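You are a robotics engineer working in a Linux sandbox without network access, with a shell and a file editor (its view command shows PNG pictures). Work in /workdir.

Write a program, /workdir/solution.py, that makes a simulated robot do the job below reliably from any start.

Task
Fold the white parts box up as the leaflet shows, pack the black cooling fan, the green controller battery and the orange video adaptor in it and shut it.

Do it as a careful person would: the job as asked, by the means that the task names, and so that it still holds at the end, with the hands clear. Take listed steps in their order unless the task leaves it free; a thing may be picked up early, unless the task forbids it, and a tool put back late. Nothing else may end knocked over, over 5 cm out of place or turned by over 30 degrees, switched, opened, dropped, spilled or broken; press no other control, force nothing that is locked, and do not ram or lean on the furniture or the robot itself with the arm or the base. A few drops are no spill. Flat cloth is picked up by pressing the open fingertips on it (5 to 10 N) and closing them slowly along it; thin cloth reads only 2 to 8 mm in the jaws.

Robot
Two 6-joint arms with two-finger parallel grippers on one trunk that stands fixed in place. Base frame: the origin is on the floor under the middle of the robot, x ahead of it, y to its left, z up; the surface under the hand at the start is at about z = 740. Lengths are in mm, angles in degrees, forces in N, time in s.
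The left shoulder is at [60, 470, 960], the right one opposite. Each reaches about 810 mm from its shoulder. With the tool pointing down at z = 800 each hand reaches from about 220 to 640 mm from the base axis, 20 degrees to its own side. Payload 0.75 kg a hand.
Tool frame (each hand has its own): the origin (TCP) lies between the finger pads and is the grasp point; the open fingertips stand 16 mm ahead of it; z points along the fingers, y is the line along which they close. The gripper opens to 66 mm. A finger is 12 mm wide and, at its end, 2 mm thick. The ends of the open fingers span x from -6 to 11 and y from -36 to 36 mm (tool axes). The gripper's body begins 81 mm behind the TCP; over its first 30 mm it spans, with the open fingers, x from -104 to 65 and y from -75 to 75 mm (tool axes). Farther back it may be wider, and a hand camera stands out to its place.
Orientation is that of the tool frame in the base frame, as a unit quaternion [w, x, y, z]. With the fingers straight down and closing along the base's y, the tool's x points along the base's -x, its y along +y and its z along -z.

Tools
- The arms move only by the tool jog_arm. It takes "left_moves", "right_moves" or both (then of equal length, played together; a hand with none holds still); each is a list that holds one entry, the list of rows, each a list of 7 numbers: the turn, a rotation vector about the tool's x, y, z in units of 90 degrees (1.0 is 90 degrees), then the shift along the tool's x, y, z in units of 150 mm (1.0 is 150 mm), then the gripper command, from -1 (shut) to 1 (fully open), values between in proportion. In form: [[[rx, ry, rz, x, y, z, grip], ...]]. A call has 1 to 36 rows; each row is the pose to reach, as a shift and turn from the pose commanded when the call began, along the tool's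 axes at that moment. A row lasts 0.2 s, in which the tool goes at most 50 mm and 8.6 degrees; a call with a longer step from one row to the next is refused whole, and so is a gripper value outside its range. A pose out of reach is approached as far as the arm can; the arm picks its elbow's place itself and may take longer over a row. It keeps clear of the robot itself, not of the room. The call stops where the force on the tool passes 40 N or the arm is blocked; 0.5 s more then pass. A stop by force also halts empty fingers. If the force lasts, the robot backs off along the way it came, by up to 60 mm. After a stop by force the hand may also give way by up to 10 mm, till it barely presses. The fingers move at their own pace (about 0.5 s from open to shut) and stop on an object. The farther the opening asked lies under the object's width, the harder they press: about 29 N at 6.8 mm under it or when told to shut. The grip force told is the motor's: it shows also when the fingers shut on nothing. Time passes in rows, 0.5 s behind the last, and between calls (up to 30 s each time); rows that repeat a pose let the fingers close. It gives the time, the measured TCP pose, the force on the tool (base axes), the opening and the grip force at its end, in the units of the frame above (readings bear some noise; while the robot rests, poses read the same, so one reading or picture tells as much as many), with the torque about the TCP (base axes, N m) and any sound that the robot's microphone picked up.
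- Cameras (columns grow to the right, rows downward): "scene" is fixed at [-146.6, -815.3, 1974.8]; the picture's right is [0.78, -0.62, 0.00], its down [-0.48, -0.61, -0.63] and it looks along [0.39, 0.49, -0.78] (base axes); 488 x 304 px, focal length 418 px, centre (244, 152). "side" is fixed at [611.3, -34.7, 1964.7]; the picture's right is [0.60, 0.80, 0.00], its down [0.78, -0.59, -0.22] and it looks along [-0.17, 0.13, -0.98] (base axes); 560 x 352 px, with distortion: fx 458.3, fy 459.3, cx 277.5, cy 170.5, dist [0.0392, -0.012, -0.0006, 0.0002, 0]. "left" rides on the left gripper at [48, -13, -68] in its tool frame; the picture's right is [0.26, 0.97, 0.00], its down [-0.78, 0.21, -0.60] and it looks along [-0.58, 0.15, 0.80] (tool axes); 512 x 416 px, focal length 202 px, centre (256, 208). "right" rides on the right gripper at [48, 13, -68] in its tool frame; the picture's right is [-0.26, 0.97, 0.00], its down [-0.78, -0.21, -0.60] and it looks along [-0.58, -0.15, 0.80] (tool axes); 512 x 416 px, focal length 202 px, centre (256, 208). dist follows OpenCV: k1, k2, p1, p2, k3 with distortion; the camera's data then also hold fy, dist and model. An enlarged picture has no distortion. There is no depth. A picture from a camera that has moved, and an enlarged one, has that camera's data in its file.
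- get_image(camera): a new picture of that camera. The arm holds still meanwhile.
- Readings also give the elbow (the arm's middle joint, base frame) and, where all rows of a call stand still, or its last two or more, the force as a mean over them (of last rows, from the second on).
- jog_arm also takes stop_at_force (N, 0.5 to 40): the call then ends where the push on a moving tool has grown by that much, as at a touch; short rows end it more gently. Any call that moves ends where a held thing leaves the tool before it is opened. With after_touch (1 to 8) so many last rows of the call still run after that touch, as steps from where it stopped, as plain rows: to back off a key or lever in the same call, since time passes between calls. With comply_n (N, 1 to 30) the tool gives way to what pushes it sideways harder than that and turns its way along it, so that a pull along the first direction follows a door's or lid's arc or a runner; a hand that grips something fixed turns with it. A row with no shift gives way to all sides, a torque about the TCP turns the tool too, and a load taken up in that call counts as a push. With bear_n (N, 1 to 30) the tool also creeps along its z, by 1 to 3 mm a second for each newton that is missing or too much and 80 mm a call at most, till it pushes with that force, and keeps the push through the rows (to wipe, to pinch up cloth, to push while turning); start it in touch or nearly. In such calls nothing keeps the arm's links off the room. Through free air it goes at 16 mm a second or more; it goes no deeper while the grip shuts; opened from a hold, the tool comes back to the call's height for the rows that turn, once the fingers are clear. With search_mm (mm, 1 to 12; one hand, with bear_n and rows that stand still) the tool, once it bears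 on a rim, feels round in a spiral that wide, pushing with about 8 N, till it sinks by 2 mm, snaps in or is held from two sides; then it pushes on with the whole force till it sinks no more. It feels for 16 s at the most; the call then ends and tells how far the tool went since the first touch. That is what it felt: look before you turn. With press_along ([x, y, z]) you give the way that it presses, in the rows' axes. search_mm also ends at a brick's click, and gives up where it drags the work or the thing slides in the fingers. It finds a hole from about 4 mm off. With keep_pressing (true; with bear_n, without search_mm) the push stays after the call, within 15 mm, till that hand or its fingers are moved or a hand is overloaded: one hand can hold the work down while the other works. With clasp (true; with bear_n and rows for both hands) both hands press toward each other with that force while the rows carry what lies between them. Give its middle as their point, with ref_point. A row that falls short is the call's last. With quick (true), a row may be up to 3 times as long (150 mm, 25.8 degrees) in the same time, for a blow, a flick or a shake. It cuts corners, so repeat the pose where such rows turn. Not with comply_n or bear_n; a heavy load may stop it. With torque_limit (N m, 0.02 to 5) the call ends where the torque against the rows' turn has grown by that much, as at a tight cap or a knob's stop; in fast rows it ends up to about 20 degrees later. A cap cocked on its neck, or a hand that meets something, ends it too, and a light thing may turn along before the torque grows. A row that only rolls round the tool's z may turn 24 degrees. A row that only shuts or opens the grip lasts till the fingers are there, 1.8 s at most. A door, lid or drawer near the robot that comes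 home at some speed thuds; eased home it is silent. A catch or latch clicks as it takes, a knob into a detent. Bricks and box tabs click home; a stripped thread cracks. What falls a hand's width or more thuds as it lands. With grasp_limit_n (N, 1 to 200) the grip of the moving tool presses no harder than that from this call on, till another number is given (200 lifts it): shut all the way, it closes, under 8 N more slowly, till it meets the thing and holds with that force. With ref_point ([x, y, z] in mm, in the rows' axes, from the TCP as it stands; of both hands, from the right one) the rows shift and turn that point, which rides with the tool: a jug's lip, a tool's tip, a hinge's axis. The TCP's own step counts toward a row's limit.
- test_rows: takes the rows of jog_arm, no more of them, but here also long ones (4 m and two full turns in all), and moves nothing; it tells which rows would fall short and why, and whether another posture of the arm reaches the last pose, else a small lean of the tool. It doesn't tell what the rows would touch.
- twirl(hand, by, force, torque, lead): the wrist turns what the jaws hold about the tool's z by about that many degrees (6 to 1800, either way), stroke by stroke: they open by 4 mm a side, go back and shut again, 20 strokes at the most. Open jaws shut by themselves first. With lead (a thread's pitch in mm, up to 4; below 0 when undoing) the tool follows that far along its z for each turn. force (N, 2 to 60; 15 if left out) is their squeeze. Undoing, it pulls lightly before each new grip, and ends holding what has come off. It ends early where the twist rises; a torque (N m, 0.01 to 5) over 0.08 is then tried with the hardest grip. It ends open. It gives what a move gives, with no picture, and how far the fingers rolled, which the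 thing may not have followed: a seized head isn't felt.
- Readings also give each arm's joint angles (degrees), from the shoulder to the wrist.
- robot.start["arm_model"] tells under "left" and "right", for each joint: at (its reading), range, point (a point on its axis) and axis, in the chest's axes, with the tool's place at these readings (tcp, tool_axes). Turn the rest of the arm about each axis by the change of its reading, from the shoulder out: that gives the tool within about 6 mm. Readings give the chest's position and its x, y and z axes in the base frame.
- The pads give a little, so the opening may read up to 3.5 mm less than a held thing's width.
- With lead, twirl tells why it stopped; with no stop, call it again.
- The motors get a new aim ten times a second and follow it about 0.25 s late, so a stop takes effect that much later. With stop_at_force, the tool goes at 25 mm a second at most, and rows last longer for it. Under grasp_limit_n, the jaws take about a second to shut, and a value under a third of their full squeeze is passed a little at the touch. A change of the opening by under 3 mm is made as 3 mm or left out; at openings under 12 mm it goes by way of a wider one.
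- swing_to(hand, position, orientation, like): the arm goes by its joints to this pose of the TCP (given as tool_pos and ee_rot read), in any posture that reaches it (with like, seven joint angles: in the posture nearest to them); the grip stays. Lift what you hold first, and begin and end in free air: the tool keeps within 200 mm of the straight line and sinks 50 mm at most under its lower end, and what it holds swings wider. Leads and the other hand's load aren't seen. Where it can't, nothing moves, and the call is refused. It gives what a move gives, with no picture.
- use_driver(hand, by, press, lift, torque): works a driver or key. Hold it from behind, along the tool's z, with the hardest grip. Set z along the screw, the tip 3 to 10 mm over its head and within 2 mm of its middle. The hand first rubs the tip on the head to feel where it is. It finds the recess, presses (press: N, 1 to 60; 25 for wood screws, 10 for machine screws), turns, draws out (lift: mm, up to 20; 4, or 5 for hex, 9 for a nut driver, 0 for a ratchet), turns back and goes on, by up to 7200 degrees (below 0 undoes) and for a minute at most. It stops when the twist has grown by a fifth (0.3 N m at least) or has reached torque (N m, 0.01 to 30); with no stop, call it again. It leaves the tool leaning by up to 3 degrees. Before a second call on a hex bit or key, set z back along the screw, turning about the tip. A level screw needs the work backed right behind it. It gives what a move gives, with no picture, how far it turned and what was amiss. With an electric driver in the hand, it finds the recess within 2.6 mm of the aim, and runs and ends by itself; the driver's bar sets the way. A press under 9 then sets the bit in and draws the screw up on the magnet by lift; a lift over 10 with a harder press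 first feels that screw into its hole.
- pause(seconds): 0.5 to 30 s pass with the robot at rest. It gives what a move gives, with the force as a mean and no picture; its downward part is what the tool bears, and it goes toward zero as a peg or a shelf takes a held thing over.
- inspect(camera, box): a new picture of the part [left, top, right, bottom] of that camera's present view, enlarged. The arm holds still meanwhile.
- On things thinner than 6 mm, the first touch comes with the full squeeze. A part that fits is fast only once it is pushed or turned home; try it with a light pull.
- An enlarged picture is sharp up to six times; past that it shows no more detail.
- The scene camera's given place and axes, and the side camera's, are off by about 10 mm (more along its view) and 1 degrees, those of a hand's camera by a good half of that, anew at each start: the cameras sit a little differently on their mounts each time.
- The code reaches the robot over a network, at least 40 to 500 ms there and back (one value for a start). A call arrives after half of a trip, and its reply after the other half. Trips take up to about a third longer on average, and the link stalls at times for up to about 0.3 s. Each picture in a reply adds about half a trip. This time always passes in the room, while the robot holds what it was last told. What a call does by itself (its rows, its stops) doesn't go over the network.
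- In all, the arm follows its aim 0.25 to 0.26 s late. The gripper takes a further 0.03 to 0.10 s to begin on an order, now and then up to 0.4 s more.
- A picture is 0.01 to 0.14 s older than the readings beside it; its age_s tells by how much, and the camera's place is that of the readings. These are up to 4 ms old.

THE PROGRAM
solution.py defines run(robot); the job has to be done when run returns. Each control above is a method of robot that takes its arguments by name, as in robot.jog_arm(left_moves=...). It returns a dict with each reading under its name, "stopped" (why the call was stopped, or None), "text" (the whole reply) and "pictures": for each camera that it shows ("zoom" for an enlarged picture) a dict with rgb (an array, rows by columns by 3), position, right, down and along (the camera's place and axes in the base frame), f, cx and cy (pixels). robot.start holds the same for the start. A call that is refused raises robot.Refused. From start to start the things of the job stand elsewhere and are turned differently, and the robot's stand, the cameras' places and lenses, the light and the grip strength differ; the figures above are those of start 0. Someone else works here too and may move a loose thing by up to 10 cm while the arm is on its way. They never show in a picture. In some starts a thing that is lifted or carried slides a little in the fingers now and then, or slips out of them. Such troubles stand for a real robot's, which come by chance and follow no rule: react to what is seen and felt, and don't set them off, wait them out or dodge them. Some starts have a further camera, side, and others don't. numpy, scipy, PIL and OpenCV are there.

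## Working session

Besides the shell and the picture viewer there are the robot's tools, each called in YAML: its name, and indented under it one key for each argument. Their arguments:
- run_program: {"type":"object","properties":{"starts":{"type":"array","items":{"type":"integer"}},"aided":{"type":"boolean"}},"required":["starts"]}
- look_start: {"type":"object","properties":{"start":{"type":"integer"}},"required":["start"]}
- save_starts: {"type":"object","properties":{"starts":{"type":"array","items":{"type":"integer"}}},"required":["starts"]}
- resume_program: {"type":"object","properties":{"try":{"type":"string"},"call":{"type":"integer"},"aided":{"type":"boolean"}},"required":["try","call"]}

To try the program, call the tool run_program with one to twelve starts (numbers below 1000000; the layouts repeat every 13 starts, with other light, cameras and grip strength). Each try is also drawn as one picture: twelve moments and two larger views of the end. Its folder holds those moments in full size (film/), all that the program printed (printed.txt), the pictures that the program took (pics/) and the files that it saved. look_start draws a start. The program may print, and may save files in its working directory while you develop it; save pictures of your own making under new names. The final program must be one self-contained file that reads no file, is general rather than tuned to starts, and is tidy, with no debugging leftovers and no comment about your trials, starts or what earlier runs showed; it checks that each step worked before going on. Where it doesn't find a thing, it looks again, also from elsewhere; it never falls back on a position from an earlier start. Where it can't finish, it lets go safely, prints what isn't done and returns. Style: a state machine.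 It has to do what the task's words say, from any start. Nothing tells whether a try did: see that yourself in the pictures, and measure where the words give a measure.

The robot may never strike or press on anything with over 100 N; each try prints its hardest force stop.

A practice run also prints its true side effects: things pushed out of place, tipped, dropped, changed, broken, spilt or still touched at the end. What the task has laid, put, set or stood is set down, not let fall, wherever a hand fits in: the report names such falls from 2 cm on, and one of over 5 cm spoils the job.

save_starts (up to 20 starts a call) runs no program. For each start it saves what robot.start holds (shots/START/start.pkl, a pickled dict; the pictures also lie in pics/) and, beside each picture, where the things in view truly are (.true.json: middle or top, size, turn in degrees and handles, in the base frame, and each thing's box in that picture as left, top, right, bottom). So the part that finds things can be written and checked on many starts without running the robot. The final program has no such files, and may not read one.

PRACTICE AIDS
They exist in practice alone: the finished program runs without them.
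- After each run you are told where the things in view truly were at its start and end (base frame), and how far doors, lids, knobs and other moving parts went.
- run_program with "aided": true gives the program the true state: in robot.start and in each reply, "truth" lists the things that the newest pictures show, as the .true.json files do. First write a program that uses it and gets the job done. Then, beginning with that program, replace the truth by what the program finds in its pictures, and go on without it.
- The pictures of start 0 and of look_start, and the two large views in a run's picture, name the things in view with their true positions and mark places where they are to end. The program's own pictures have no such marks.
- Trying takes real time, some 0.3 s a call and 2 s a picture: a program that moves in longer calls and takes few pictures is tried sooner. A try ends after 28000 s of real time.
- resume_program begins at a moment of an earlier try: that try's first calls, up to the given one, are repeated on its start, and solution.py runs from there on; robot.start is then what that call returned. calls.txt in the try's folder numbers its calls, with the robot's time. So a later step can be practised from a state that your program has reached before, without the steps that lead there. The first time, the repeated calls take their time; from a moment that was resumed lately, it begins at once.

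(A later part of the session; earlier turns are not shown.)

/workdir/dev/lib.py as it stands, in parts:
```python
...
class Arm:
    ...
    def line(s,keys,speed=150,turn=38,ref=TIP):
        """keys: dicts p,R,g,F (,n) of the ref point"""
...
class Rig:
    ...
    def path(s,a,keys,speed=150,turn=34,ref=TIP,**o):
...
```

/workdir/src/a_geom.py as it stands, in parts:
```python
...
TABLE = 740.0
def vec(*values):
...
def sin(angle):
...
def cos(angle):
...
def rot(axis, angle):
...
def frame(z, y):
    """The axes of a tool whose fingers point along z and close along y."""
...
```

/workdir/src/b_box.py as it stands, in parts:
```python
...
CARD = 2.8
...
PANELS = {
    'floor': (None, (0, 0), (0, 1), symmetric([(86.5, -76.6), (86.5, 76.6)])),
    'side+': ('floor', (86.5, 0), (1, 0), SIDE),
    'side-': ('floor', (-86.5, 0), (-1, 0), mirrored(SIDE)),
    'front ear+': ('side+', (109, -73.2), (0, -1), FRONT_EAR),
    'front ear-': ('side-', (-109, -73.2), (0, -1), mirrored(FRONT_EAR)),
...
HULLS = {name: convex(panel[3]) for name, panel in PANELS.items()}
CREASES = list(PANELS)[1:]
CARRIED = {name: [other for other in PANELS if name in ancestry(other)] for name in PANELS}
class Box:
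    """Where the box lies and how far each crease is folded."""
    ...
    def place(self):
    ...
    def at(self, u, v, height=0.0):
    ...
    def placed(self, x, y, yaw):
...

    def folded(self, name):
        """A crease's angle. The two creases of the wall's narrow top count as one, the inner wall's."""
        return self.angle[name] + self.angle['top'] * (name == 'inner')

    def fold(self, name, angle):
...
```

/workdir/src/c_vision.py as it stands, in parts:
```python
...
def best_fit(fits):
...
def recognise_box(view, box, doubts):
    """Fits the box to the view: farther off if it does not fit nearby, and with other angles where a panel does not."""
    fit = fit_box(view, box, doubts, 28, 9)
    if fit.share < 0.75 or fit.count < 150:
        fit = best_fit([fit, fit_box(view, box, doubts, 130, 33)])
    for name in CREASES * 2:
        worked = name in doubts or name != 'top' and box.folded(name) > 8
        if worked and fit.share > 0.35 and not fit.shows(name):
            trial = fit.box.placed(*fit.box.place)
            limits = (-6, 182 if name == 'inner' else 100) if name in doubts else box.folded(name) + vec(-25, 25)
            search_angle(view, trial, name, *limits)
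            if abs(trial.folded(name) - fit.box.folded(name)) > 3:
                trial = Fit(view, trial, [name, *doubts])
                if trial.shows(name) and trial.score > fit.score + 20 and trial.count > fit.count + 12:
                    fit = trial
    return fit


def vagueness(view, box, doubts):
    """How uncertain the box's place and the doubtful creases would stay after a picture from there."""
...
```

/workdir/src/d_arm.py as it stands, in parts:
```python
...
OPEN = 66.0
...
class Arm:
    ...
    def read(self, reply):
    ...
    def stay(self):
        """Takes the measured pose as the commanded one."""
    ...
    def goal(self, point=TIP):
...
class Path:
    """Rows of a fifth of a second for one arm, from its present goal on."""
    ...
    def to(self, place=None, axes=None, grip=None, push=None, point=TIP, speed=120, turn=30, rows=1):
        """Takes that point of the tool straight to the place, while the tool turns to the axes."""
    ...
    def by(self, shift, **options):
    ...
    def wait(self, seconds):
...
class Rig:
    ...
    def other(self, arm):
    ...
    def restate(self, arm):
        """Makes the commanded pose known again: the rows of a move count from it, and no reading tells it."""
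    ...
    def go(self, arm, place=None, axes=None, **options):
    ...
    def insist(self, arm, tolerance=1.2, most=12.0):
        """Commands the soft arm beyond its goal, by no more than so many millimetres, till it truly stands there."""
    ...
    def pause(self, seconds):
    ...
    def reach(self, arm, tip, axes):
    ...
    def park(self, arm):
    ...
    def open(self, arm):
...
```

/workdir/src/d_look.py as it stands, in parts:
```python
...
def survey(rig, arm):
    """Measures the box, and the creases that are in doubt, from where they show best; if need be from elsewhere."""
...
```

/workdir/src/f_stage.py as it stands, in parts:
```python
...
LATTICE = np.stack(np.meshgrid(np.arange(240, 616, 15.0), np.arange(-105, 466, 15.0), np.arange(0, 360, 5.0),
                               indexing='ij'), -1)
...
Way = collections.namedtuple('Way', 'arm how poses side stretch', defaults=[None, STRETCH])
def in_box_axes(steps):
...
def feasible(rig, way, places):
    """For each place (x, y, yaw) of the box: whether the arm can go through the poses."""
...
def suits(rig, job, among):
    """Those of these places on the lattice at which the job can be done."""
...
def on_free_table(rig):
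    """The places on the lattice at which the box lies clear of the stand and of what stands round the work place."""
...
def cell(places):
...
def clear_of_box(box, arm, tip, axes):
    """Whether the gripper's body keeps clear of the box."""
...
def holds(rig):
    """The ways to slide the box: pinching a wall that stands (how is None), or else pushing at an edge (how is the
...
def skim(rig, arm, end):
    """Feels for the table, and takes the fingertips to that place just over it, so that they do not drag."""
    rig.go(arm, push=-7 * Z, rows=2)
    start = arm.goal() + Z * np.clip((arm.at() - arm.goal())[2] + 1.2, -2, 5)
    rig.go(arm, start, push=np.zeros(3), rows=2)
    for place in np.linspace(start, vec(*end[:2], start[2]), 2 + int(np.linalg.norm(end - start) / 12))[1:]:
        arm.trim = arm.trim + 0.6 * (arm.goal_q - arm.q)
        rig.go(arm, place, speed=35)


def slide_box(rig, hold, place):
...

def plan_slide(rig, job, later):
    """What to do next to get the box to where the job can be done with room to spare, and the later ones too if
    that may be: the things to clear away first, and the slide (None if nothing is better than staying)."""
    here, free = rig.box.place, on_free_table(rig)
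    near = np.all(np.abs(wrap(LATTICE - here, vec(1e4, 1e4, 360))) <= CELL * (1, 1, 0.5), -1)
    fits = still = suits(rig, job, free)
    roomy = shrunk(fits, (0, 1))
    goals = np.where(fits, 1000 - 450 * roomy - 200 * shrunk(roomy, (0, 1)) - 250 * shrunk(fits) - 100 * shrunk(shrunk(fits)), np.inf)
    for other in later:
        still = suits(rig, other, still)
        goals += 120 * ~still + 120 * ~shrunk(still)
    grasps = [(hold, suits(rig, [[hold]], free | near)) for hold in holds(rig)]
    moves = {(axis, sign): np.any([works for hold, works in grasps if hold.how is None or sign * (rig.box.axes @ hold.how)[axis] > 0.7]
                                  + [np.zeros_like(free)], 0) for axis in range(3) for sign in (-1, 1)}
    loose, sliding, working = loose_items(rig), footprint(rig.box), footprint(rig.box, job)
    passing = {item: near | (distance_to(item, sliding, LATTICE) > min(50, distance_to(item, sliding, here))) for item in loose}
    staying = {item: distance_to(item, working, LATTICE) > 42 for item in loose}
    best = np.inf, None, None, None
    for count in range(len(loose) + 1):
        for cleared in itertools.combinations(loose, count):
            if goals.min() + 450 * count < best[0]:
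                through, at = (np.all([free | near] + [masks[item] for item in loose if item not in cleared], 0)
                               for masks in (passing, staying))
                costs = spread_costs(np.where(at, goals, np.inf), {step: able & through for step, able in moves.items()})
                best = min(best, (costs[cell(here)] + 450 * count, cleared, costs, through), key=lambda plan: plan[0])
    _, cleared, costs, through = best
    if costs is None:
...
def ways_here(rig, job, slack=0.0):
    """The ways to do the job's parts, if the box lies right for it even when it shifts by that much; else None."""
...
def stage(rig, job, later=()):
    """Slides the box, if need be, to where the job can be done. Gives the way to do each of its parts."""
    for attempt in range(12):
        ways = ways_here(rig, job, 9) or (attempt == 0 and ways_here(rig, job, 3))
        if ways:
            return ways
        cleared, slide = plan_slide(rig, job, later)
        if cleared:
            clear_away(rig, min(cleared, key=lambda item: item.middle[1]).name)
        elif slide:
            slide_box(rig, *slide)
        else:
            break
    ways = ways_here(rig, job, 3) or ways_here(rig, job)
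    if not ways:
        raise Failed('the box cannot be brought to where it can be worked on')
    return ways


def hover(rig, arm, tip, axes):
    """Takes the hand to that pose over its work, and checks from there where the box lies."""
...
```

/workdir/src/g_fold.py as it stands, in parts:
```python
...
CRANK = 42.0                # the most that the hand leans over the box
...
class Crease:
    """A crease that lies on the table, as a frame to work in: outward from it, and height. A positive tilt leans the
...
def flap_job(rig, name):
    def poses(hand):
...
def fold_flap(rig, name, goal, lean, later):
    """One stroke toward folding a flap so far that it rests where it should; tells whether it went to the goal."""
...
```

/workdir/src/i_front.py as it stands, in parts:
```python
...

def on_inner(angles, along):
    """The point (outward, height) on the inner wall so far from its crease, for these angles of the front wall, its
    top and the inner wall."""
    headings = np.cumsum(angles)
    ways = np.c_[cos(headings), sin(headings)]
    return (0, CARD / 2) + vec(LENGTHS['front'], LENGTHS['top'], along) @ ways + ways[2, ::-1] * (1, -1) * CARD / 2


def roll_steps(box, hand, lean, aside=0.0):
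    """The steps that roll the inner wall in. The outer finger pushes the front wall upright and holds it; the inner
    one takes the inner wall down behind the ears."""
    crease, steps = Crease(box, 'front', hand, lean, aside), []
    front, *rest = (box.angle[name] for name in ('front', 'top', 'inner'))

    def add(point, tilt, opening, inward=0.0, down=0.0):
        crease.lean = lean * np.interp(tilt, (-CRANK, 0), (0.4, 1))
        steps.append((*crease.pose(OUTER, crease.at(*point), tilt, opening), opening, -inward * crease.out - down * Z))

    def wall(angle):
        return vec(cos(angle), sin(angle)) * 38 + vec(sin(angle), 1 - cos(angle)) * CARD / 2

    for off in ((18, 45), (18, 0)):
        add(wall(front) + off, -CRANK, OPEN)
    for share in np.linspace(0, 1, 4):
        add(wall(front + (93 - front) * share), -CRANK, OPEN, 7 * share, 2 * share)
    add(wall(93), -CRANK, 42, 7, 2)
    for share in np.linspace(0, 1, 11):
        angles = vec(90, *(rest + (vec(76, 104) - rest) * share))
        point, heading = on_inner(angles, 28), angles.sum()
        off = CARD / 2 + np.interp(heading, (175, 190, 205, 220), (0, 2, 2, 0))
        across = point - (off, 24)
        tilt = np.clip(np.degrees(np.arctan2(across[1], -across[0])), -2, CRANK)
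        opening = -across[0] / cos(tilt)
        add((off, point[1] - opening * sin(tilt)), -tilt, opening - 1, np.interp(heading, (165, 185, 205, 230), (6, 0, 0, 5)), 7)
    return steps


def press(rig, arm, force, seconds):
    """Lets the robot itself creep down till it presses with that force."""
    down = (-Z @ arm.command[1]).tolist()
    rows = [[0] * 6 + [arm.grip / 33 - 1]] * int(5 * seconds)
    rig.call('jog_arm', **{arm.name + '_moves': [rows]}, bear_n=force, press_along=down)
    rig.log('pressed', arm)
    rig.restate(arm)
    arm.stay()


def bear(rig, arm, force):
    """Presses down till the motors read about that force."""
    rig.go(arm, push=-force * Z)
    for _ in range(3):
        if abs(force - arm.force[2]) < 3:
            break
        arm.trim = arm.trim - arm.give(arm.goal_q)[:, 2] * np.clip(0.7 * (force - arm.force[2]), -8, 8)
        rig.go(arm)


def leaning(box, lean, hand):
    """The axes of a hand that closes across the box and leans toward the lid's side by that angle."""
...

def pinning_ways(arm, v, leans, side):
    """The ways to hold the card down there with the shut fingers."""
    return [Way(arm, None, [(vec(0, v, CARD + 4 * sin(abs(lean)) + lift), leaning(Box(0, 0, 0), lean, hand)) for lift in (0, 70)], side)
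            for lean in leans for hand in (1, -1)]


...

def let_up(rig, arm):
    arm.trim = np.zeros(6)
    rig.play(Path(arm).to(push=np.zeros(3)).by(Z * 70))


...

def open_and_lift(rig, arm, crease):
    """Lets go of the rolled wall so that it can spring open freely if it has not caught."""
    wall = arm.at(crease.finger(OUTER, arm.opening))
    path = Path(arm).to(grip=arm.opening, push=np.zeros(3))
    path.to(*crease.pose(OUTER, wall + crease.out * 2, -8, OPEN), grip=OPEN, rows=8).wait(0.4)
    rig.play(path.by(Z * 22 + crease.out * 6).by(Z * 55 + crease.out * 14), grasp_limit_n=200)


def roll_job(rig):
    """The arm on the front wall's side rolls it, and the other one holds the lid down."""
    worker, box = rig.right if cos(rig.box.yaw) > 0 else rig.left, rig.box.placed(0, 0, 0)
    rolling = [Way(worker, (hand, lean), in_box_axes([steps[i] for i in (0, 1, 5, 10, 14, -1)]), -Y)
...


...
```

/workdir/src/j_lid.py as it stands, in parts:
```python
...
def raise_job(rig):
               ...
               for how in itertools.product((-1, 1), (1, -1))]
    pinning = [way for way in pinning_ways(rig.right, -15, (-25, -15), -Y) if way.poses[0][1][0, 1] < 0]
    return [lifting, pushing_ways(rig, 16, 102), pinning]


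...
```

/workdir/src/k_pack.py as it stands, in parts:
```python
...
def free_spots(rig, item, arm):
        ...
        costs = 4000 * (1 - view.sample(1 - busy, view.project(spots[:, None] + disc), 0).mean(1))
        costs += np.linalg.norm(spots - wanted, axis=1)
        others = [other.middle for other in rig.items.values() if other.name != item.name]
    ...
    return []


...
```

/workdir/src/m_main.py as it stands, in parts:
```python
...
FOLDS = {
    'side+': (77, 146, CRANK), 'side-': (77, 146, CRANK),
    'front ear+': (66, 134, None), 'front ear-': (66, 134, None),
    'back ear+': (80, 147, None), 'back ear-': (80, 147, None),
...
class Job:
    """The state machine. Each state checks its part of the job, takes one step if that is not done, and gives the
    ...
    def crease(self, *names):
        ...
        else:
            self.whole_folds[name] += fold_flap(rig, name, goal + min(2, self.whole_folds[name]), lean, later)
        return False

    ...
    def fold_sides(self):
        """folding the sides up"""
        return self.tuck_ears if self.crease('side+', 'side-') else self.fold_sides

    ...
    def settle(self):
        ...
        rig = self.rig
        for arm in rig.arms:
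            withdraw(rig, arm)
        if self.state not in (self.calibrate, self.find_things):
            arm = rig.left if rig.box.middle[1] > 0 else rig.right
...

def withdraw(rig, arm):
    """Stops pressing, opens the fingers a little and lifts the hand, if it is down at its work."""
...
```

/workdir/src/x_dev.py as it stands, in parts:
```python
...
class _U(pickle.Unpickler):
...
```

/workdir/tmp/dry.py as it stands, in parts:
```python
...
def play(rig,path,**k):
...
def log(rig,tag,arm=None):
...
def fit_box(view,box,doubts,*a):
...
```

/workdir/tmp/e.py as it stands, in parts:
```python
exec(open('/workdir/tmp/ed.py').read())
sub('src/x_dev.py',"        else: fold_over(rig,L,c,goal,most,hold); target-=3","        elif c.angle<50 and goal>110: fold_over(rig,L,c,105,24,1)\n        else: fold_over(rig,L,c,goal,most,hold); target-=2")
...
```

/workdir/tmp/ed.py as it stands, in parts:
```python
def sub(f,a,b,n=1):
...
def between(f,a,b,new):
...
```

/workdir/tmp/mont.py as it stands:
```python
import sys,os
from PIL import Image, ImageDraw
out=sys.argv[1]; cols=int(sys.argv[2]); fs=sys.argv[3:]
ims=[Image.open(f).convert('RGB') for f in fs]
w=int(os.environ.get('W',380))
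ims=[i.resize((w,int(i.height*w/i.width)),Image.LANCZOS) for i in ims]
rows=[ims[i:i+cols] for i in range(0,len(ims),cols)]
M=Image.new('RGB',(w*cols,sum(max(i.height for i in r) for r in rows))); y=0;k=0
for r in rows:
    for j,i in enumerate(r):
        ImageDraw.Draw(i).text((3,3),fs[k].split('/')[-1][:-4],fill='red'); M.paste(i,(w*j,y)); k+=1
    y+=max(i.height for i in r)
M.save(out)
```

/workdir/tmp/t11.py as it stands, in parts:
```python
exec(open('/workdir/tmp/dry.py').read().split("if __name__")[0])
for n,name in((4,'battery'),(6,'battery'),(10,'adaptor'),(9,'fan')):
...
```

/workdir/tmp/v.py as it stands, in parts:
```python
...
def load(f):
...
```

```bash
cd /workdir && cat > tmp/ck.py <<'E'
import glob,os,sys,json,pickle,time
os.chdir('/workdir/tmp')
exec(''.join(open(f).read() for f in sorted(glob.glob('/workdir/src/[a-x]_*.py'))))
class Fake:
    class Refused(Exception): pass
def ck(path):
    u=_U(open(f'/workdir/runs/{path}.pkl','rb')); u.robot=Fake(); job=Job.__new__(Job); job.__dict__.update(u.load())
    u=_U(open(os.path.dirname(f'/workdir/runs/{path}')+'/open.pkl','rb')); u.robot=Fake()
    for a,v in zip(job.rig.arms,u.load()): a.open_view=v
    return job
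E
cat > tmp/a.py <<'E'
exec(open('/workdir/tmp/ck.py').read())
job=ck('086_start2/job0115'); rig=job.rig
print(rig.box.place,rig.far_limit,{k:v.middle[:2] for k,v in rig.items.items()})
jobs={n:flap_job(rig,n) for n in ('side+','side-')}
J=[[w for part, in jobs.values() for w in part]]
free=on_free_table(rig); fits=suits(rig,J,free)
k=cell(rig.box.place); print(k,LATTICE[k],free[k])
def show(m,kk): 
    for j in range(22,34): print(int(LATTICE[0,j,0,1]),''.join('#' if m[i,j,kk] else '.' for i in range(8,24)))
print('x from',LATTICE[8,0,0,0]); print('free'); show(free,k[2]); print('fits'); show(fits,k[2])
for h in holds(rig):
    w=suits(rig,[[h]],free)
    if feasible(rig,h,rig.box.place[None])[0]: print(h.arm.name,h.how,h.poses[0][0],w[k],w[:,k[1],k[2]].astype(int))
print(plan_slide(rig,J,jobs.values()))
E
OMP_NUM_THREADS=1 python3 tmp/a.py
```

```text
[530.7 302.8 174.7] 687.8112198218471 {'battery': array([ 421.9, -124.5]), 'adaptor': array([ 538. , -215.1]), 'fan': array([324.4,  30.9])}
(np.int64(19), np.int64(27), np.int64(35)) [525. 300. 175.] True
x from 360.0
free
225 #############...
240 #############...
255 #############...
270 #############...
285 #############...
300 #############...
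315 #############...
330 #############...
345 #############...
360 #############...
375 #############...
390 #############...
fits
225 ########........
240 #########.......
255 #########.......
270 #########.......
285 ..########......
300 ..########......
315 ..########......
330 ..#########.....
345 ..#########.....
360 ..#########.....
375 ..#########.....
390 ..##########....
left [-1. -0. -0.] [136.8  44.    0. ] True [0 0 0 0 0 0 0 0 0 0 0 0 0 0 1 1 1 1 1 1 1 0 0 0 0 0]
left [-1. -0. -0.] [136.8  44.    0. ] True [0 0 0 0 0 0 0 0 0 0 0 0 1 1 1 1 1 1 1 1 1 0 0 0 0 0]
left [-1. -0. -0.] [136.   44.    1.7] True [0 0 0 0 0 0 0 0 0 0 0 0 0 0 0 0 0 1 1 1 1 0 0 0 0 0]
left [-1. -0. -0.] [136.   44.    1.7] True [0 0 0 0 0 0 0 0 0 0 0 0 0 1 1 1 1 1 1 1 1 0 0 0 0 0]
left [-1. -0. -0.] [138.1  44.    1.7] True [0 0 0 0 0 0 0 0 0 1 1 1 1 1 1 1 1 1 1 1 1 0 0 0 0 0]
left [-1. -0. -0.] [136.   44.    3.2] True [0 0 0 0 0 0 0 0 0 0 0 0 0 0 0 0 0 0 1 1 1 0 0 0 0 0]
left [-1. -0. -0.] [136.   44.    3.2] True [0 0 0 0 0 0 0 0 0 0 0 0 0 0 0 0 0 0 1 1 1 0 0 0 0 0]
left [-1. -0. -0.] [140.2  44.    3.2] True [0 0 0 0 0 0 0 0 1 1 1 1 1 1 1 1 1 1 1 1 1 0 0 0 0 0]
left [1. 0. 0.] [-139.9   44.     3.2] True [0 0 0 0 0 0 0 1 1 1 1 1 1 1 1 1 1 1 1 1 1 0 0 0 0 0]
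left [1. 0. 0.] [-139.9   44.     3.2] True [0 0 0 0 0 0 0 1 1 1 1 1 1 1 1 1 1 1 1 1 1 0 0 0 0 0]
right [-0. -1. -0.] [  0.  306.    3.2] True [0 0 0 0 0 0 0 1 1 1 1 1 1 1 1 1 1 1 1 1 1 0 0 0 0 0]
right [-0. -1. -0.] [  0.  306.    3.2] True [0 0 0 0 0 0 0 1 1 1 1 1 1 1 1 1 1 1 1 1 1 0 0 0 0 0]
((), None)
```

```bash
cd /workdir && cat >> tmp/a.py <<'E'
_b=best_slide
def best_slide(rig,grasps,costs):
    for j in range(24,34): print(int(LATTICE[0,j,0,1]),' '.join(f'{min(costs[i,j,35],9999):4.0f}' for i in range(10,22)))
    for h,w in grasps:
        if h.how[0]>0.5: show(w,35)
    return _b(rig,grasps,costs)
plan_slide(rig,J,jobs.values())
E
OMP_NUM_THREADS=1 python3 tmp/a.py | tail -34 | head -22
```

```text
255 9999 9999 9999 9999 9999 9999 9999 9999 9999  360  375 9999
270 9999 9999 9999 9999 9999 9999 9999 9999 9999  345  360 9999
285 9999 9999 9999 9999 9999 9999 9999 9999  315  330  345 9999
300 9999 9999 9999 9999 9999 9999 9999 1360  300  315  330 9999
315 9999 9999 9999 9999 9999 9999  540  270  285  300  315 9999
330 9999 9999 9999 9999 9999  240  240  255  270  285  300 9999
345 9999 9999 9999 9999 9999  240  240  255  270  285  300 9999
360 9999 9999 9999 9999  240  240  240  255  270  285  300 9999
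375 1360  540  540  540  540  540  540  540  555  570 9999 9999
390 1360 1360 1360 1360 1360 1360 1360 1360 1360 1360 9999 9999
225 ...........##...
240 ...........##...
255 ...........##...
270 ...........##...
285 ..........###...
300 ..........###...
315 .........####...
330 .........####...
345 ...........##...
360 ............#...
375 ................
390 #...............
```

```bash
cd /workdir && rm -rf old/src_086 && cp -r src old/src_086 && python3 - <<'E'
exec(open('tmp/ed.py').read())
f='src/i_front.py'
sub(f,'''def roll_steps(box, hand, lean, aside=0.0):''','''def front_crease(box, lean=0.0):
    """The front wall is rolled near its far end, which leaves the near end to the other hand."""
    return Crease(box, 'front', -1, lean, 40)


def roll_steps(box, lean):''')
sub(f,"crease, steps = Crease(box, 'front', hand, lean, aside), []","crease, steps = front_crease(box), []")
between(f,"def press(rig","def bear(","")
between(f,"def pinning_ways","def let_up",'''def pinning_ways(arm, spot, leans, side):
    """The ways to hold the card down there with the shut fingers."""
    return [Way(arm, None, [(vec(*spot, CARD + 4 * sin(abs(lean)) + lift), leaning(Box(0, 0, 0), lean, hand)) for lift in (0, 70)], side)
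            for lean in leans for hand in (1, -1)]


def bear_on(rig, arm, tip, force):
    """Comes down on that place with the shut fingers, and presses."""
    rig.play(Path(arm).to(tip + Z * 8, grip=0, speed=80).to(tip, speed=25))
    bear(rig, arm, force)
    rig.log('held', arm)


def hold_down(rig, way, force):
    tip, axes = way.poses[0]
    rig.reach(way.arm, rig.box.at(*tip) + Z * 70, rig.box.axes @ axes)
    bear_on(rig, way.arm, rig.box.at(*tip), force)


''')
between(f,"def let_up","def open_and_lift",'''def let_up(rig, arm, height=70):
    arm.trim = np.zeros(6)
    rig.play(Path(arm).to(push=np.zeros(3)).by(Z * height))


def go_through(rig, arm, steps, **options):
    path = Path(arm)
    for tip, axes, opening, push in steps:
        path.to(tip, axes, grip=opening, push=push, rows=2 + int(abs(opening - path.grip) / 4))
    rig.play(path, **options)


def follow(rig, arm, steps, **options):
    """Comes down by the first two steps, and goes through the others."""
    (above, axes, opening, _), (beside, *_), *steps = steps
    rig.reach(arm, above, axes)
    rig.play(Path(arm).to(grip=opening).to(beside, speed=80))
    go_through(rig, arm, steps, **options)


''')
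between(f,"def roll_job",None,'''def squaring_ways(rig, name):
    """The ways to pinch a side upright."""
    box, u = rig.box.placed(0, 0, 0), PANELS[name][1][0]
    return [Way(arm, None, [(vec(u, v, 26 + lift), axes) for lift in (0, 50)])
            for lean, v, arm, hand in itertools.product((0, 20, -20, 30, -30), (0, 30), rig.arms, (1, -1))
            for axes in [leaning(box, lean, hand)] if clear_of_box(box, arm, box.at(u, v, 26), axes)]


def square_side(rig, name, way):
    """Sets a side upright again that has been pushed outward, so that its ear is no prop to the inner wall."""
    arm, (tip, axes) = way.arm, way.poses[0]
    rig.park(rig.other(arm))
    hover(rig, arm, rig.box.at(*tip) + Z * 50, rig.box.axes @ axes)
    upright, outward = rig.box.at(*tip), rig.box.axes[:, 0] * np.sign(tip[0]) * 26 * cos(rig.box.angle[name])
    path = Path(arm).to(grip=44).to(upright + outward, speed=80).to(upright, grip=0, rows=3).wait(0.6)
    rig.play(path.to(grip=44).wait(0.4).by(Z * 50), grasp_limit_n=200)
    rig.log('squared', arm)
    rig.box.fold(name, max(82, rig.box.angle[name]))


def seating_way(rig, lean):
    """The left hand's poses: on the lid, over it, on the way, over the wall's ridge, and on the ridge."""
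    toward = rot(Z, 125) @ X
    axes = frame(-toward * sin(lean) - Z * cos(lean), np.cross(toward, Z))
    tips = (40, 170, CARD + 4 * sin(lean)), (40, 170, 75), (-66, 70, 85), (-66, -70.5, 75), (-66, -70.5, 50)
    return Way(rig.left, None, [(vec(*tip), axes) for tip in tips], Y)


def roll_job(rig):
    """The right hand rolls the wall while the left one holds the lid down; then the left one presses the wall home."""
    rolling = [Way(rig.right, lean, in_box_axes([steps[i] for i in (0, 1, 5, 10, 14, -1)]), -Y)
               for lean in (0, -8) for steps in [roll_steps(rig.box.placed(0, 0, 0), lean)]]
    return [rolling, [seating_way(rig, lean) for lean in (35, 28)], *(squaring_ways(rig, name) for name in SIDES)]


def roll(rig, lean):
    """Takes the inner wall down behind the ears; tells whether it went without jamming."""
    arm, steps = rig.right, roll_steps(rig.box, lean)
    follow(rig, arm, steps[:-7], grasp_limit_n=200)
    for step in steps[-7:]:
        go_through(rig, arm, [step])
        rig.log('rolling', arm)
        if (arm.at() - arm.goal())[2] > 6:
            return False
    return True


def press_home(rig, ridge, pinched):
    """Presses on the ridge of the rolled wall till its tabs click. Where the right hand pinches the wall, it slackens
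    meanwhile, so that the inner wall can sink."""
    left, right = rig.arms
    for aside in (0, -3.5, 3.5):
        if rig.clicks < 2:
            spot = ridge + rig.box.axes[:, 1] * aside
            rig.go(left, spot + Z * 14, speed=80)
            rig.insist(left)
            bear_on(rig, left, spot, 14)
            if left.at()[2] > spot[2] - 6:
                for force in (20, 26):
                    if rig.clicks < 2:
                        bear(rig, left, force)
                        rig.pause(0.5)
                        rig.log(f'pressed {force}', left)
                    if rig.clicks < 2 and pinched:
                        rig.play(Path(right).to(grip=17).wait(0.8))
                        rig.log('slack', right)
                        rig.play(Path(right).to(grip=0).wait(1.2), grasp_limit_n=PINCH)
                        rig.log('again', right)
            let_up(rig, left, 16)


def roll_wall(rig):
    """Rolls the inner wall in over the ears and presses it till its tabs click into the floor."""
    (left, right), (rolling, seating, *squaring) = rig.arms, stage(rig, roll_job(rig))
    rig.log(f'--- roll {rolling.how}')
    is_open = rig.box.folded('inner') < 150
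    if is_open:
        for name, way in zip(SIDES, squaring):
            square_side(rig, name, way)
        rig.park(right)
    hold_down(rig, seating, 14)
    lid, *route, ridge = (rig.box.at(*tip) for tip, _ in seating.poses)
    rig.doubts = {'front': (30, 92), 'inner': (70, 120), 'side+': (62, 92), 'side-': (62, 92)}
    if is_open:
        hover(rig, right, *roll_steps(rig.box, rolling.how)[0][:2])
        rig.clicks = 0
    crease = front_crease(rig.box, rolling.how)
    if not is_open or roll(rig, rolling.how):
        if is_open:
            rig.play(Path(right).to(grip=0, push=np.zeros(3)).wait(1.2), grasp_limit_n=PINCH)
            rig.log('pinched', right)
        let_up(rig, left)
        rig.play(Path(left).to(route[1]).to(route[2]))
        press_home(rig, rig.box.at(*seating.poses[-1][0]), is_open)
        rig.play(Path(left).to(route[2]).to(route[1]).to(route[0]))
        bear_on(rig, left, lid, 14)
    if is_open:
        open_and_lift(rig, right, crease)
    let_up(rig, left)
    rig.park(left)
    if rig.clicks >= 2:
        rig.box, rig.doubts = rig.box.rolled(), {}
    survey(rig, right)
''')
sub(f,"def on_inner","PINCH = 6.0\n\n\ndef on_inner")
sub('src/j_lid.py',"pinning_ways(rig.right, -15, (-25, -15), -Y)","pinning_ways(rig.right, (0, -15), (-25, -15), -Y)")
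f='src/b_box.py'
sub(f,"CREASES = list(PANELS)[1:]","CREASES, SIDES = list(PANELS)[1:], ('side+', 'side-')")
sub(f,'''    def folded(self, name):''','''    def rolled(self):
        """The box with its front wall rolled in."""
        new = self.placed(*self.place)
        new.angle.update(dict.fromkeys((*SIDES, 'front ear+', 'front ear-', 'front'), 89.0), top=80.0, inner=98.0)
        return new

    def folded(self, name):''')
f='src/c_vision.py'
sub(f,"limits = (-6, 182 if name == 'inner' else 100)","limits = (-6, 120 if name == 'inner' else 100)")
sub(f,'''                    fit = trial
    return fit
''','''                    fit = trial
    if doubts.get('front', (0, 0))[1] > 85:
        fit = best_fit([fit, fit_box(view, fit.box.rolled(), {}, 28, 9)])
    return fit
''')
f='src/m_main.py'
sub(f,"'side+': (77, 146, CRANK), 'side-': (77, 146, CRANK),","'side+': (82, 155, CRANK), 'side-': (82, 155, CRANK),")
sub(f,"'front ear+': (66, 134, None), 'front ear-': (66, 134, None),","'front ear+': (74, 146, None), 'front ear-': (74, 146, None),")
sub(f,"fold_flap(rig, name, goal + min(2, self.whole_folds[name]), lean, later)","fold_flap(rig, name, goal + 3 * min(2, self.whole_folds[name]), lean, later)")
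sub(f,"self.crease('side+', 'side-')","self.crease(*SIDES)")
sub(f,'''        for arm in rig.arms:
            withdraw(rig, arm)
        if''','''        withdraw(rig)
        if''')
between(f,"def withdraw",None,'''def withdraw(rig):
    """Opens and lifts the hands that are down at their work; one that holds the box down goes last."""
    for arm in sorted(rig.arms, key=lambda arm: bool(np.any(arm.push)) and arm.grip == 0):
        if arm.at()[2] < TABLE + 75 or np.any(arm.push):
            rig.restate(arm)
            arm.stay()
            path = Path(arm).to(grip=arm.opening + 14).wait(0.6).by(Z * 25 - arm.axes[:, 2] * 15, grip=OPEN, speed=40)
            rig.play(path.by(Z * 50, speed=80), grasp_limit_n=200)


def run(robot):
    job = Job(robot)
    try:
        while job.state:
            job.step()
    except Hopeless as reason:
        print(f'Not done: stopped while {job.state.__doc__}: {reason}')
    with contextlib.suppress(Failed):
        withdraw(job.rig)
        for arm in job.rig.arms:
            job.rig.park(arm)
''')
f='src/f_stage.py'
sub(f,'''        rig.go(arm, place, speed=35)
''','''        rig.go(arm, place, speed=35)
    rig.insist(arm, 3, 25)
''')
sub(f,"def plan_slide(rig, job, later):","def plan_slide(rig, job, later, least=0):")
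sub(f,"that may be: the things to clear away first, and","that may be: the things to clear away first (so many at least), and")
sub(f,"for count in range(len(loose) + 1):","for count in range(least, len(loose) + 1):")
sub(f,'''        cleared, slide = plan_slide(rig, job, later)
''','''        cleared, slide = plan_slide(rig, job, later)
        if not (cleared or slide or ways_here(rig, job)):
            cleared, slide = plan_slide(rig, job, later, 1)
''')
sub('src/k_pack.py',"costs += np.linalg.norm(spots - wanted, axis=1)","costs += np.linalg.norm(spots - wanted, axis=1) + 3 * np.maximum(spots[:, 1] - wanted[1] - 35, 0)")
between('tmp/dry.py',"def press(","_carry=","""_ph=press_home
def press_home(rig,*a): _ph(rig,*a); rig.clicks=2
""")
E
OMP_NUM_THREADS=1 timeout 570 python3 tmp/dry.py | cut -c1-900
```

```text
0: 11s carry battery L lean 40 skew 0 lift 26 to [ 330. -110.]; [Lpinch [420. 270.  -5.]]; carry fan R lean 0 skew 0 lift 26 to [ 330. -250.]; [Lpinch [360.  45. -10.]]; roll -8; [Lpinch [360.  45.   5.]]; raise (-1, 1) -1; [Lpinch [345.  30.   5.]]; carry battery R lean 20 skew 0 lift 58 to [305.  58.]; carry adaptor R lean 20 skew 0 lift 110 to [379.  64.]; carry fan R lean 0 skew 0 lift 58 to [348.   1.]; shut; DONE
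1: 13s carry adaptor R lean 30 skew 0 lift 26 to [ 330. -280.]; [Rpush [432. 180.   8.]]; [Lpinch [405. 210.  10.]]; [Lpinch [390. 210. -20.]]; [Lpinch [405.   0. -15.]]; roll 0; [Lpinch [405.   0.   0.]]; raise (-1, 1) -1; carry battery R lean 20 skew 0 lift 58 to [368.  31.]; carry adaptor R lean 0 skew 0 lift 26 to [ 330. -280.]; carry adaptor R lean 0 skew 0 lift 26 to [ 330. -280.]; carry adaptor R lean 0 skew 0 lift 26 to [ 330. -280.]; carry adaptor R lean 0 skew 0 lift 26 to [ 330. -280.]; carry adaptor R lean 0 skew 0 lift 26 to [ 330. -280.]; carry adaptor R lean 0 skew 0 lift 26 to [ 330. -280.]; carry adaptor R lean 0 skew 0 lift 26 to [ 330. -280.]; carry adaptor R lean 0 skew 0 lift 26 to [ 330. -280.]; HOPELESS packing the adaptor did not work in 8 tries
2: 23s [Rpush [544. 300. 177.]]; [Lpush [495. 302. 177.]]; [Lpinch [450. 300. 195.]]; [Lpinch [405. 330. 195.]]; [Lpinch [405. 285. 205.]]; carry fan R lean 0 skew 0 lift 26 to [ 330. -250.]; [Lpinch [345.  45. 280.]]; [Lpinch [345.  45. 350.]]; roll 0; [Lpinch [390.  45. 355.]]; raise (-1, 1) -1; [Lpinch [360.  15. 360.]]; carry battery R lean 20 skew 0 lift 110 to [323.  46.]; carry adaptor R lean 20 skew 0 lift 110 to [397.  46.]; carry fan R lean 0 skew 0 lift 58 to [360. -14.]; shut; DONE
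3: 12s carry adaptor L lean 30 skew 0 lift 26 to [ 345. -140.]; [Lpinch [420. 195. -10.]]; [Lpinch [390. 225. -20.]]; carry fan R lean 0 skew 0 lift 26 to [ 330. -250.]; [Lpinch [405.  15. -15.]]; roll -8; [Lpinch [405.  15.   0.]]; raise (-1, 1) -1; [Lpinch [405. -15.  -5.]]; carry battery R lean 20 skew 0 lift 110 to [371.  19.]; carry adaptor R lean 20 skew 0 lift 58 to [445.  13.]; carry fan R lean 0 skew 0 lift 58 to [402. -44.]; shut; DONE
4: 6s carry battery R lean 30 skew 40 lift 26 to [ 315. -295.]; [Lpinch [375. 240. 180.]]; MISHAP there is no place for the box where it can be worked on; MISHAP there is no place for the box where it can be worked on; MISHAP there is no place for the box where it can be worked on; STUCK roll_in
5: 11s [Lpinch [420. 195. -10.]]; [Lpinch [390. 225. -20.]]; [Lpinch [405.   0. -15.]]; roll 0; [Lpinch [405.   0.   0.]]; raise (-1, 1) -1; carry battery R lean 20 skew 0 lift 58 to [368.  31.]; carry adaptor R lean 20 skew 0 lift 26 to [ 330. -250.]; carry adaptor R lean 0 skew 0 lift 26 to [ 330. -250.]; carry adaptor R lean 0 skew 0 lift 26 to [ 330. -250.]; carry adaptor R lean 0 skew 0 lift 26 to [ 330. -250.]; carry adaptor R lean 0 skew 0 lift 26 to [ 330. -250.]; carry adaptor R lean 0 skew 0 lift 26 to [ 330. -250.]; carry adaptor R lean 0 skew 0 lift 26 to [ 330. -250.]; carry adaptor R lean 0 skew 0 lift 26 to [ 330. -250.]; HOPELESS packing the adaptor did not work in 8 tries
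6: 15s carry battery R lean 40 skew 15 lift 26 to [ 330. -250.]; carry fan L lean 30 skew 0 lift 26 to [ 330. -110.]; [Lpinch [360.  45. -10.]]; roll -8; [Lpinch [360.  45.   5.]]; raise (-1, 1) -1; carry fan R lean 0 skew 0 lift 26 to [ 420. -250.]; [Lpinch [360.  15.   0.]]; carry battery R lean 20 skew 0 lift 58 to [323.  46.]; carry adaptor R lean 10 skew 0 lift 26 to [ 330. -250.]; carry adaptor R lean 20 skew 0 lift 110 to [397.  46.]; carry fan R lean 0 skew 0 lift 58 to [360. -14.]; shut; DONE
7: 13s [Lpush [407. 185. -20.]]; [Lpinch [375. 180.  -5.]]; [Lpinch [375. 225. -15.]]; carry battery R lean 0 skew 0 lift 26 to [ 330. -250.]; [Lpinch [390. -15. -15.]]; roll 0; [Lpinch [390.  15.  -5.]]; raise (-1, 1) -1; carry battery R lean 20 skew 0 lift 110 to [356.  49.]; carry adaptor R lean 20 skew 0 lift 110 to [430.  43.]; carry fan R lean 0 skew 0 lift 58 to [387. -14.]; shut; DONE
8: 11s [Lpinch [420. 195. -10.]]; [Lpinch [390. 225. -20.]]; [Lpinch [360.  45. -10.]]; roll -8; [Lpinch [360.  45.   5.]]; raise (-1, 1) -1; [Lpinch [360.   0.   5.]]; carry battery R lean 20 skew 0 lift 58 to [320.  28.]; carry adaptor R lean 20 skew 28 lift 58 to [ 330. -250.]; carry adaptor R lean 20 skew 0 lift 58 to [394.  34.]; carry fan R lean 0 skew 0 lift 58 to [363. -29.]; shut; DONE
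9: 17s carry fan R lean 40 skew 15 lift 58 to [ 330. -250.]; [Lpush [407. 204. 166.]]; [Lpinch [405. 255. 165.]]; [Lpinch [405.   0. 340.]]; roll 0; [Lpinch [405.   0. 360.]]; raise (-1, 1) -1; carry battery R lean 20 skew 0 lift 110 to [368.  31.]; carry adaptor R lean 10 skew 0 lift 26 to [ 420. -250.]; carry adaptor R lean 0 skew 0 lift 26 to [ 420. -250.]; carry adaptor R lean 0 skew 0 lift 26 to [ 420. -250.]; carry adaptor R lean 0 skew 0 lift 26 to [ 420. -250.]; carry adaptor R lean 0 skew 0 lift 26 to [ 420. -250.]; carry adaptor R lean 0 skew 0 lift 26 to [ 420. -250.]; carry adaptor R lean 0 skew 0 lift 26 to [ 420. -250.]; carry adaptor R lean 0 skew 0 lift 26 to [ 420. -250.]; HOPELESS packing the adaptor did not work in 8 tries
10: 17s carry adaptor R lean 40 skew 28 lift 26 to [ 330. -250.]; [Lpush [421. 190.  15.]]; [Lpinch [405. 195. -30.]]; carry battery R lean 0 skew 0 lift 26 to [ 420. -250.]; [Lpinch [405.   0. -15.]]; roll 0; [Lpinch [405.   0.   0.]]; raise (-1, 1) -1; carry battery R lean 20 skew 0 lift 110 to [368.  31.]; carry adaptor R lean 0 skew 0 lift 26 to [ 330. -250.]; carry adaptor R lean 0 skew 0 lift 26 to [ 330. -250.]; carry adaptor R lean 0 skew 0 lift 26 to [ 330. -250.]; carry adaptor R lean 0 skew 0 lift 26 to [ 330. -250.]; carry adaptor R lean 0 skew 0 lift 26 to [ 330. -250.]; carry adaptor R lean 0 skew 0 lift 26 to [ 330. -250.]; carry adaptor R lean 0 skew 0 lift 26 to [ 330. -250.]; carry adaptor R lean 0 skew 0 lift 26 to [ 330. -250.]; HOPELESS packing the adaptor did not work in 8 tries
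11: 6s [Lpinch [405. 285. 190.]]; MISHAP there is no place for the box where it can be worked on; MISHAP there is no place for the box where it can be worked on; MISHAP there is no place for the box where it can be worked on; STUCK roll_in
12: 17s [Lpinch [435. 330. 195.]]; [Lpinch [420. 315. 190.]]; [Lpinch [420. 270. 200.]]; carry battery R lean 0 skew 0 lift 26 to [ 330. -250.]; [Lpinch [330.  60. 245.]]; [Lpinch [345.  30. 345.]]; [Lpinch [405.  15. 345.]]; roll -8; [Lpinch [405.  15. 360.]]; raise (-1, 1) -1; [Lpinch [405. -15. 355.]]; carry battery R lean 20 skew 0 lift 58 to [371.  19.]; carry adaptor R lean 20 skew 0 lift 58 to [445.  13.]; carry fan R lean 0 skew 0 lift 58 to [402. -44.]; shut; DONE
```

```bash
cd /workdir && python3 - <<'E'
import glob,json
for n in range(13):
    T={}
    for f in glob.glob(f'shots/{n}/pics/*.true.json'): T.update({t['name']:t for t in json.load(open(f))['things']})
    print(n,[(k[:14],[round(v) for v in t.get('centre',t.get('top',[0,0]))[:2]],t.get('size'),round(t.get('yaw',0))) for k,t in T.items() if not k.startswith('white parts box') and not any(s in k for s in ('fan','battery','adaptor'))][:4])
E
sed -n 60,122p src/e_calib.py; W=380 python3 tmp/mont.py tmp/m.png 2 shots/4/pics/000_scene.png shots/11/pics/000_scene.png shots/12/pics/000_scene.png shots/0/pics/000_scene.png
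```

```text
0 []
1 []
2 [('green test plu', [415, -338], [11.0, 11.0, 48.0], 90), ('red test plug', [445, -362], [11.0, 11.0, 48.0], 90), ('yellow test pl', [475, -354], [11.0, 11.0, 48.0], 90), ('white test plu', [505, -346], [11.0, 11.0, 48.0], 90)]
3 [('leaflet', [746, 180], [420.0, 193.0, 265.0], -85)]
4 []
5 [('green test plu', [415, -388], [11.0, 11.0, 48.0], 90)]
6 [('green test plu', [415, -238], [11.0, 11.0, 48.0], 90)]
7 [('green test plu', [415, -388], [11.0, 11.0, 48.0], 90), ('red test plug', [445, -412], [11.0, 11.0, 48.0], 90)]
8 [('green test plu', [415, -338], [11.0, 11.0, 48.0], 90)]
9 []
10 [('green test plu', [415, -338], [11.0, 11.0, 48.0], 90), ('red test plug', [445, -362], [11.0, 11.0, 48.0], 90), ('white test plu', [505, -346], [11.0, 11.0, 48.0], 90)]
11 []
12 [('yellow test pl', [475, -304], [11.0, 11.0, 48.0], 90)]
        fits.append((*fit_camera(trial, box, (12, 12, 9, 7, 5, 3, 2, 2)), trial))
    count, share, information, view = max(fits, key=lambda fit: fit[0])
    if count < 120 or share < 0.75:
        return None
    turn = np.kron(np.eye(2), box.axes)
    spread = np.linalg.inv(turn.T @ information @ turn + 1e-6 * np.eye(6)) + np.diag(vec(.3, .3, .3, .08, .08, .08) ** 2)
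    return box.local(view.place), box.axes.T @ view.axes, np.linalg.cholesky(np.linalg.inv(spread)).T


def fit_arms(rig, rough):
    """Finds both arms' errors and the blank's place from all sightings; gives each sighting's misfit."""
    def misfits(x):
        box, rows = Box(*x[:3]), []
        for arm, error in zip(rig.arms, x[3:].reshape(2, -1)):
            chain = arm.chain.corrected(error)
            for q, place, axes, weight in arm.sightings:
                here, axes_here = arm.camera(q, chain)
                rows.append(weight @ np.r_[box.local(here) - place, rotvec(box.axes.T @ axes_here @ axes.T)])
        return np.array(rows)

    expected = np.r_[rough.middle[:2], rough.yaw, np.zeros(36)]
    spread = np.r_[30, 30, 2, ERROR_SPREAD, ERROR_SPREAD]

    def residuals(x):
        rows = misfits(x)
        return np.r_[(rows / (1 + (rows ** 2).mean(1, keepdims=True) / 9) ** 0.25).ravel(), (x - expected) / spread]

    start = np.r_[rig.box.middle[:2], rig.box.yaw, rig.left.error, rig.right.error]
    x = least_squares(residuals, start, x_scale=spread, method='lm', max_nfev=240, ftol=1e-3).x
    rig.box = Box(*x[:3])
    for arm, error in zip(rig.arms, x[3:].reshape(2, -1)):
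        arm.error, arm.true = error, arm.chain.corrected(error)
    return np.sqrt((misfits(x) ** 2).mean(1))


def calibrate(rig):
    """Learns where the hands truly are, by looking at the flat blank from many sides."""
    for arm in rig.arms:
        arm.sightings, arm.error, arm.true = [], np.zeros(18), arm.chain
    rig.box = rough = find_blank(rig)
    for arm in reversed(rig.arms):
        rig.park(rig.other(arm))
        mounted = False
        for q in survey_postures(rig, arm):
            rig.travel(arm, q)
            mounted = mounted or calibrate_mount(rig, arm)
            sighting = sight_blank(rig.view(arm), rig.box, len(arm.sightings) < 4)
            if sighting:
                arm.sightings.append((arm.q, *sighting))
                if len(arm.sightings) in (1, 2, 4, 6):
                    fit_arms(rig, rough)
            if len(arm.sightings) == VIEWS_PER_ARM:
                break
        if len(arm.sightings) < 6 or not mounted:
            raise Failed(f'the {arm.name} camera has too few views of the box')
    misfit, place = fit_arms(rig, rough), rig.box.place
    rig.far_limit = max(rig.far_limit, rig.box.spheres()[:, 0].max() + 12)
    rig.note('misfit', misfit, rig.left.error, rig.right.error)
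    rig.park(rig.left)
    survey(rig, rig.right)
    if np.percentile(misfit, 80) > 2.5 or np.abs(rig.box.place - place).max() > 5:
        raise Failed('the views of the box do not agree')
```

View /workdir/tmp/m.png

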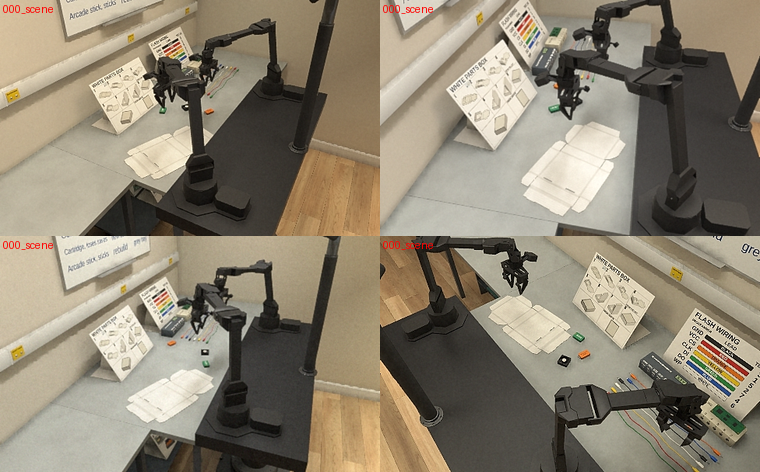

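```bash
cd /workdir && cat > tmp/a.py <<'E'
import pickle,numpy as np,cv2
ims=[]
for n in (4,11,12,0,1,6):
    s=pickle.load(open(f'/workdir/shots/{n}/start.pkl','rb')); p=s['pictures']['scene']
    xs=np.arange(900,100,-2.5); ys=np.arange(600,-400,-2.5); Xg,Yg=np.meshgrid(xs,ys,indexing='ij')
    P=np.stack([Xg,Yg,np.full_like(Xg,740)],-1)-p['position']; d=P@np.array(p['along'])
    u=P@np.array(p['right'])/d*p['f']+p['cx']-.5; v=P@np.array(p['down'])/d*p['f']+p['cy']-.5
    im=cv2.remap(p['rgb'],u.astype('f4'),v.astype('f4'),cv2.INTER_CUBIC).copy()
    for x in (187,620,660): cv2.line(im,(0,int((900-x)/2.5)),(400,int((900-x)/2.5)),(255,0,0),1)
    cv2.line(im,(240,0),(240,320),(0,0,255),1); cv2.putText(im,str(n),(5,20),0,.7,(255,255,0),2); ims.append(im)
cv2.imwrite('/workdir/tmp/m.png',np.vstack([np.hstack(ims[:3]),np.hstack(ims[3:])])[...,::-1])
E
python3 tmp/a.py
```

```text
(no output)
```

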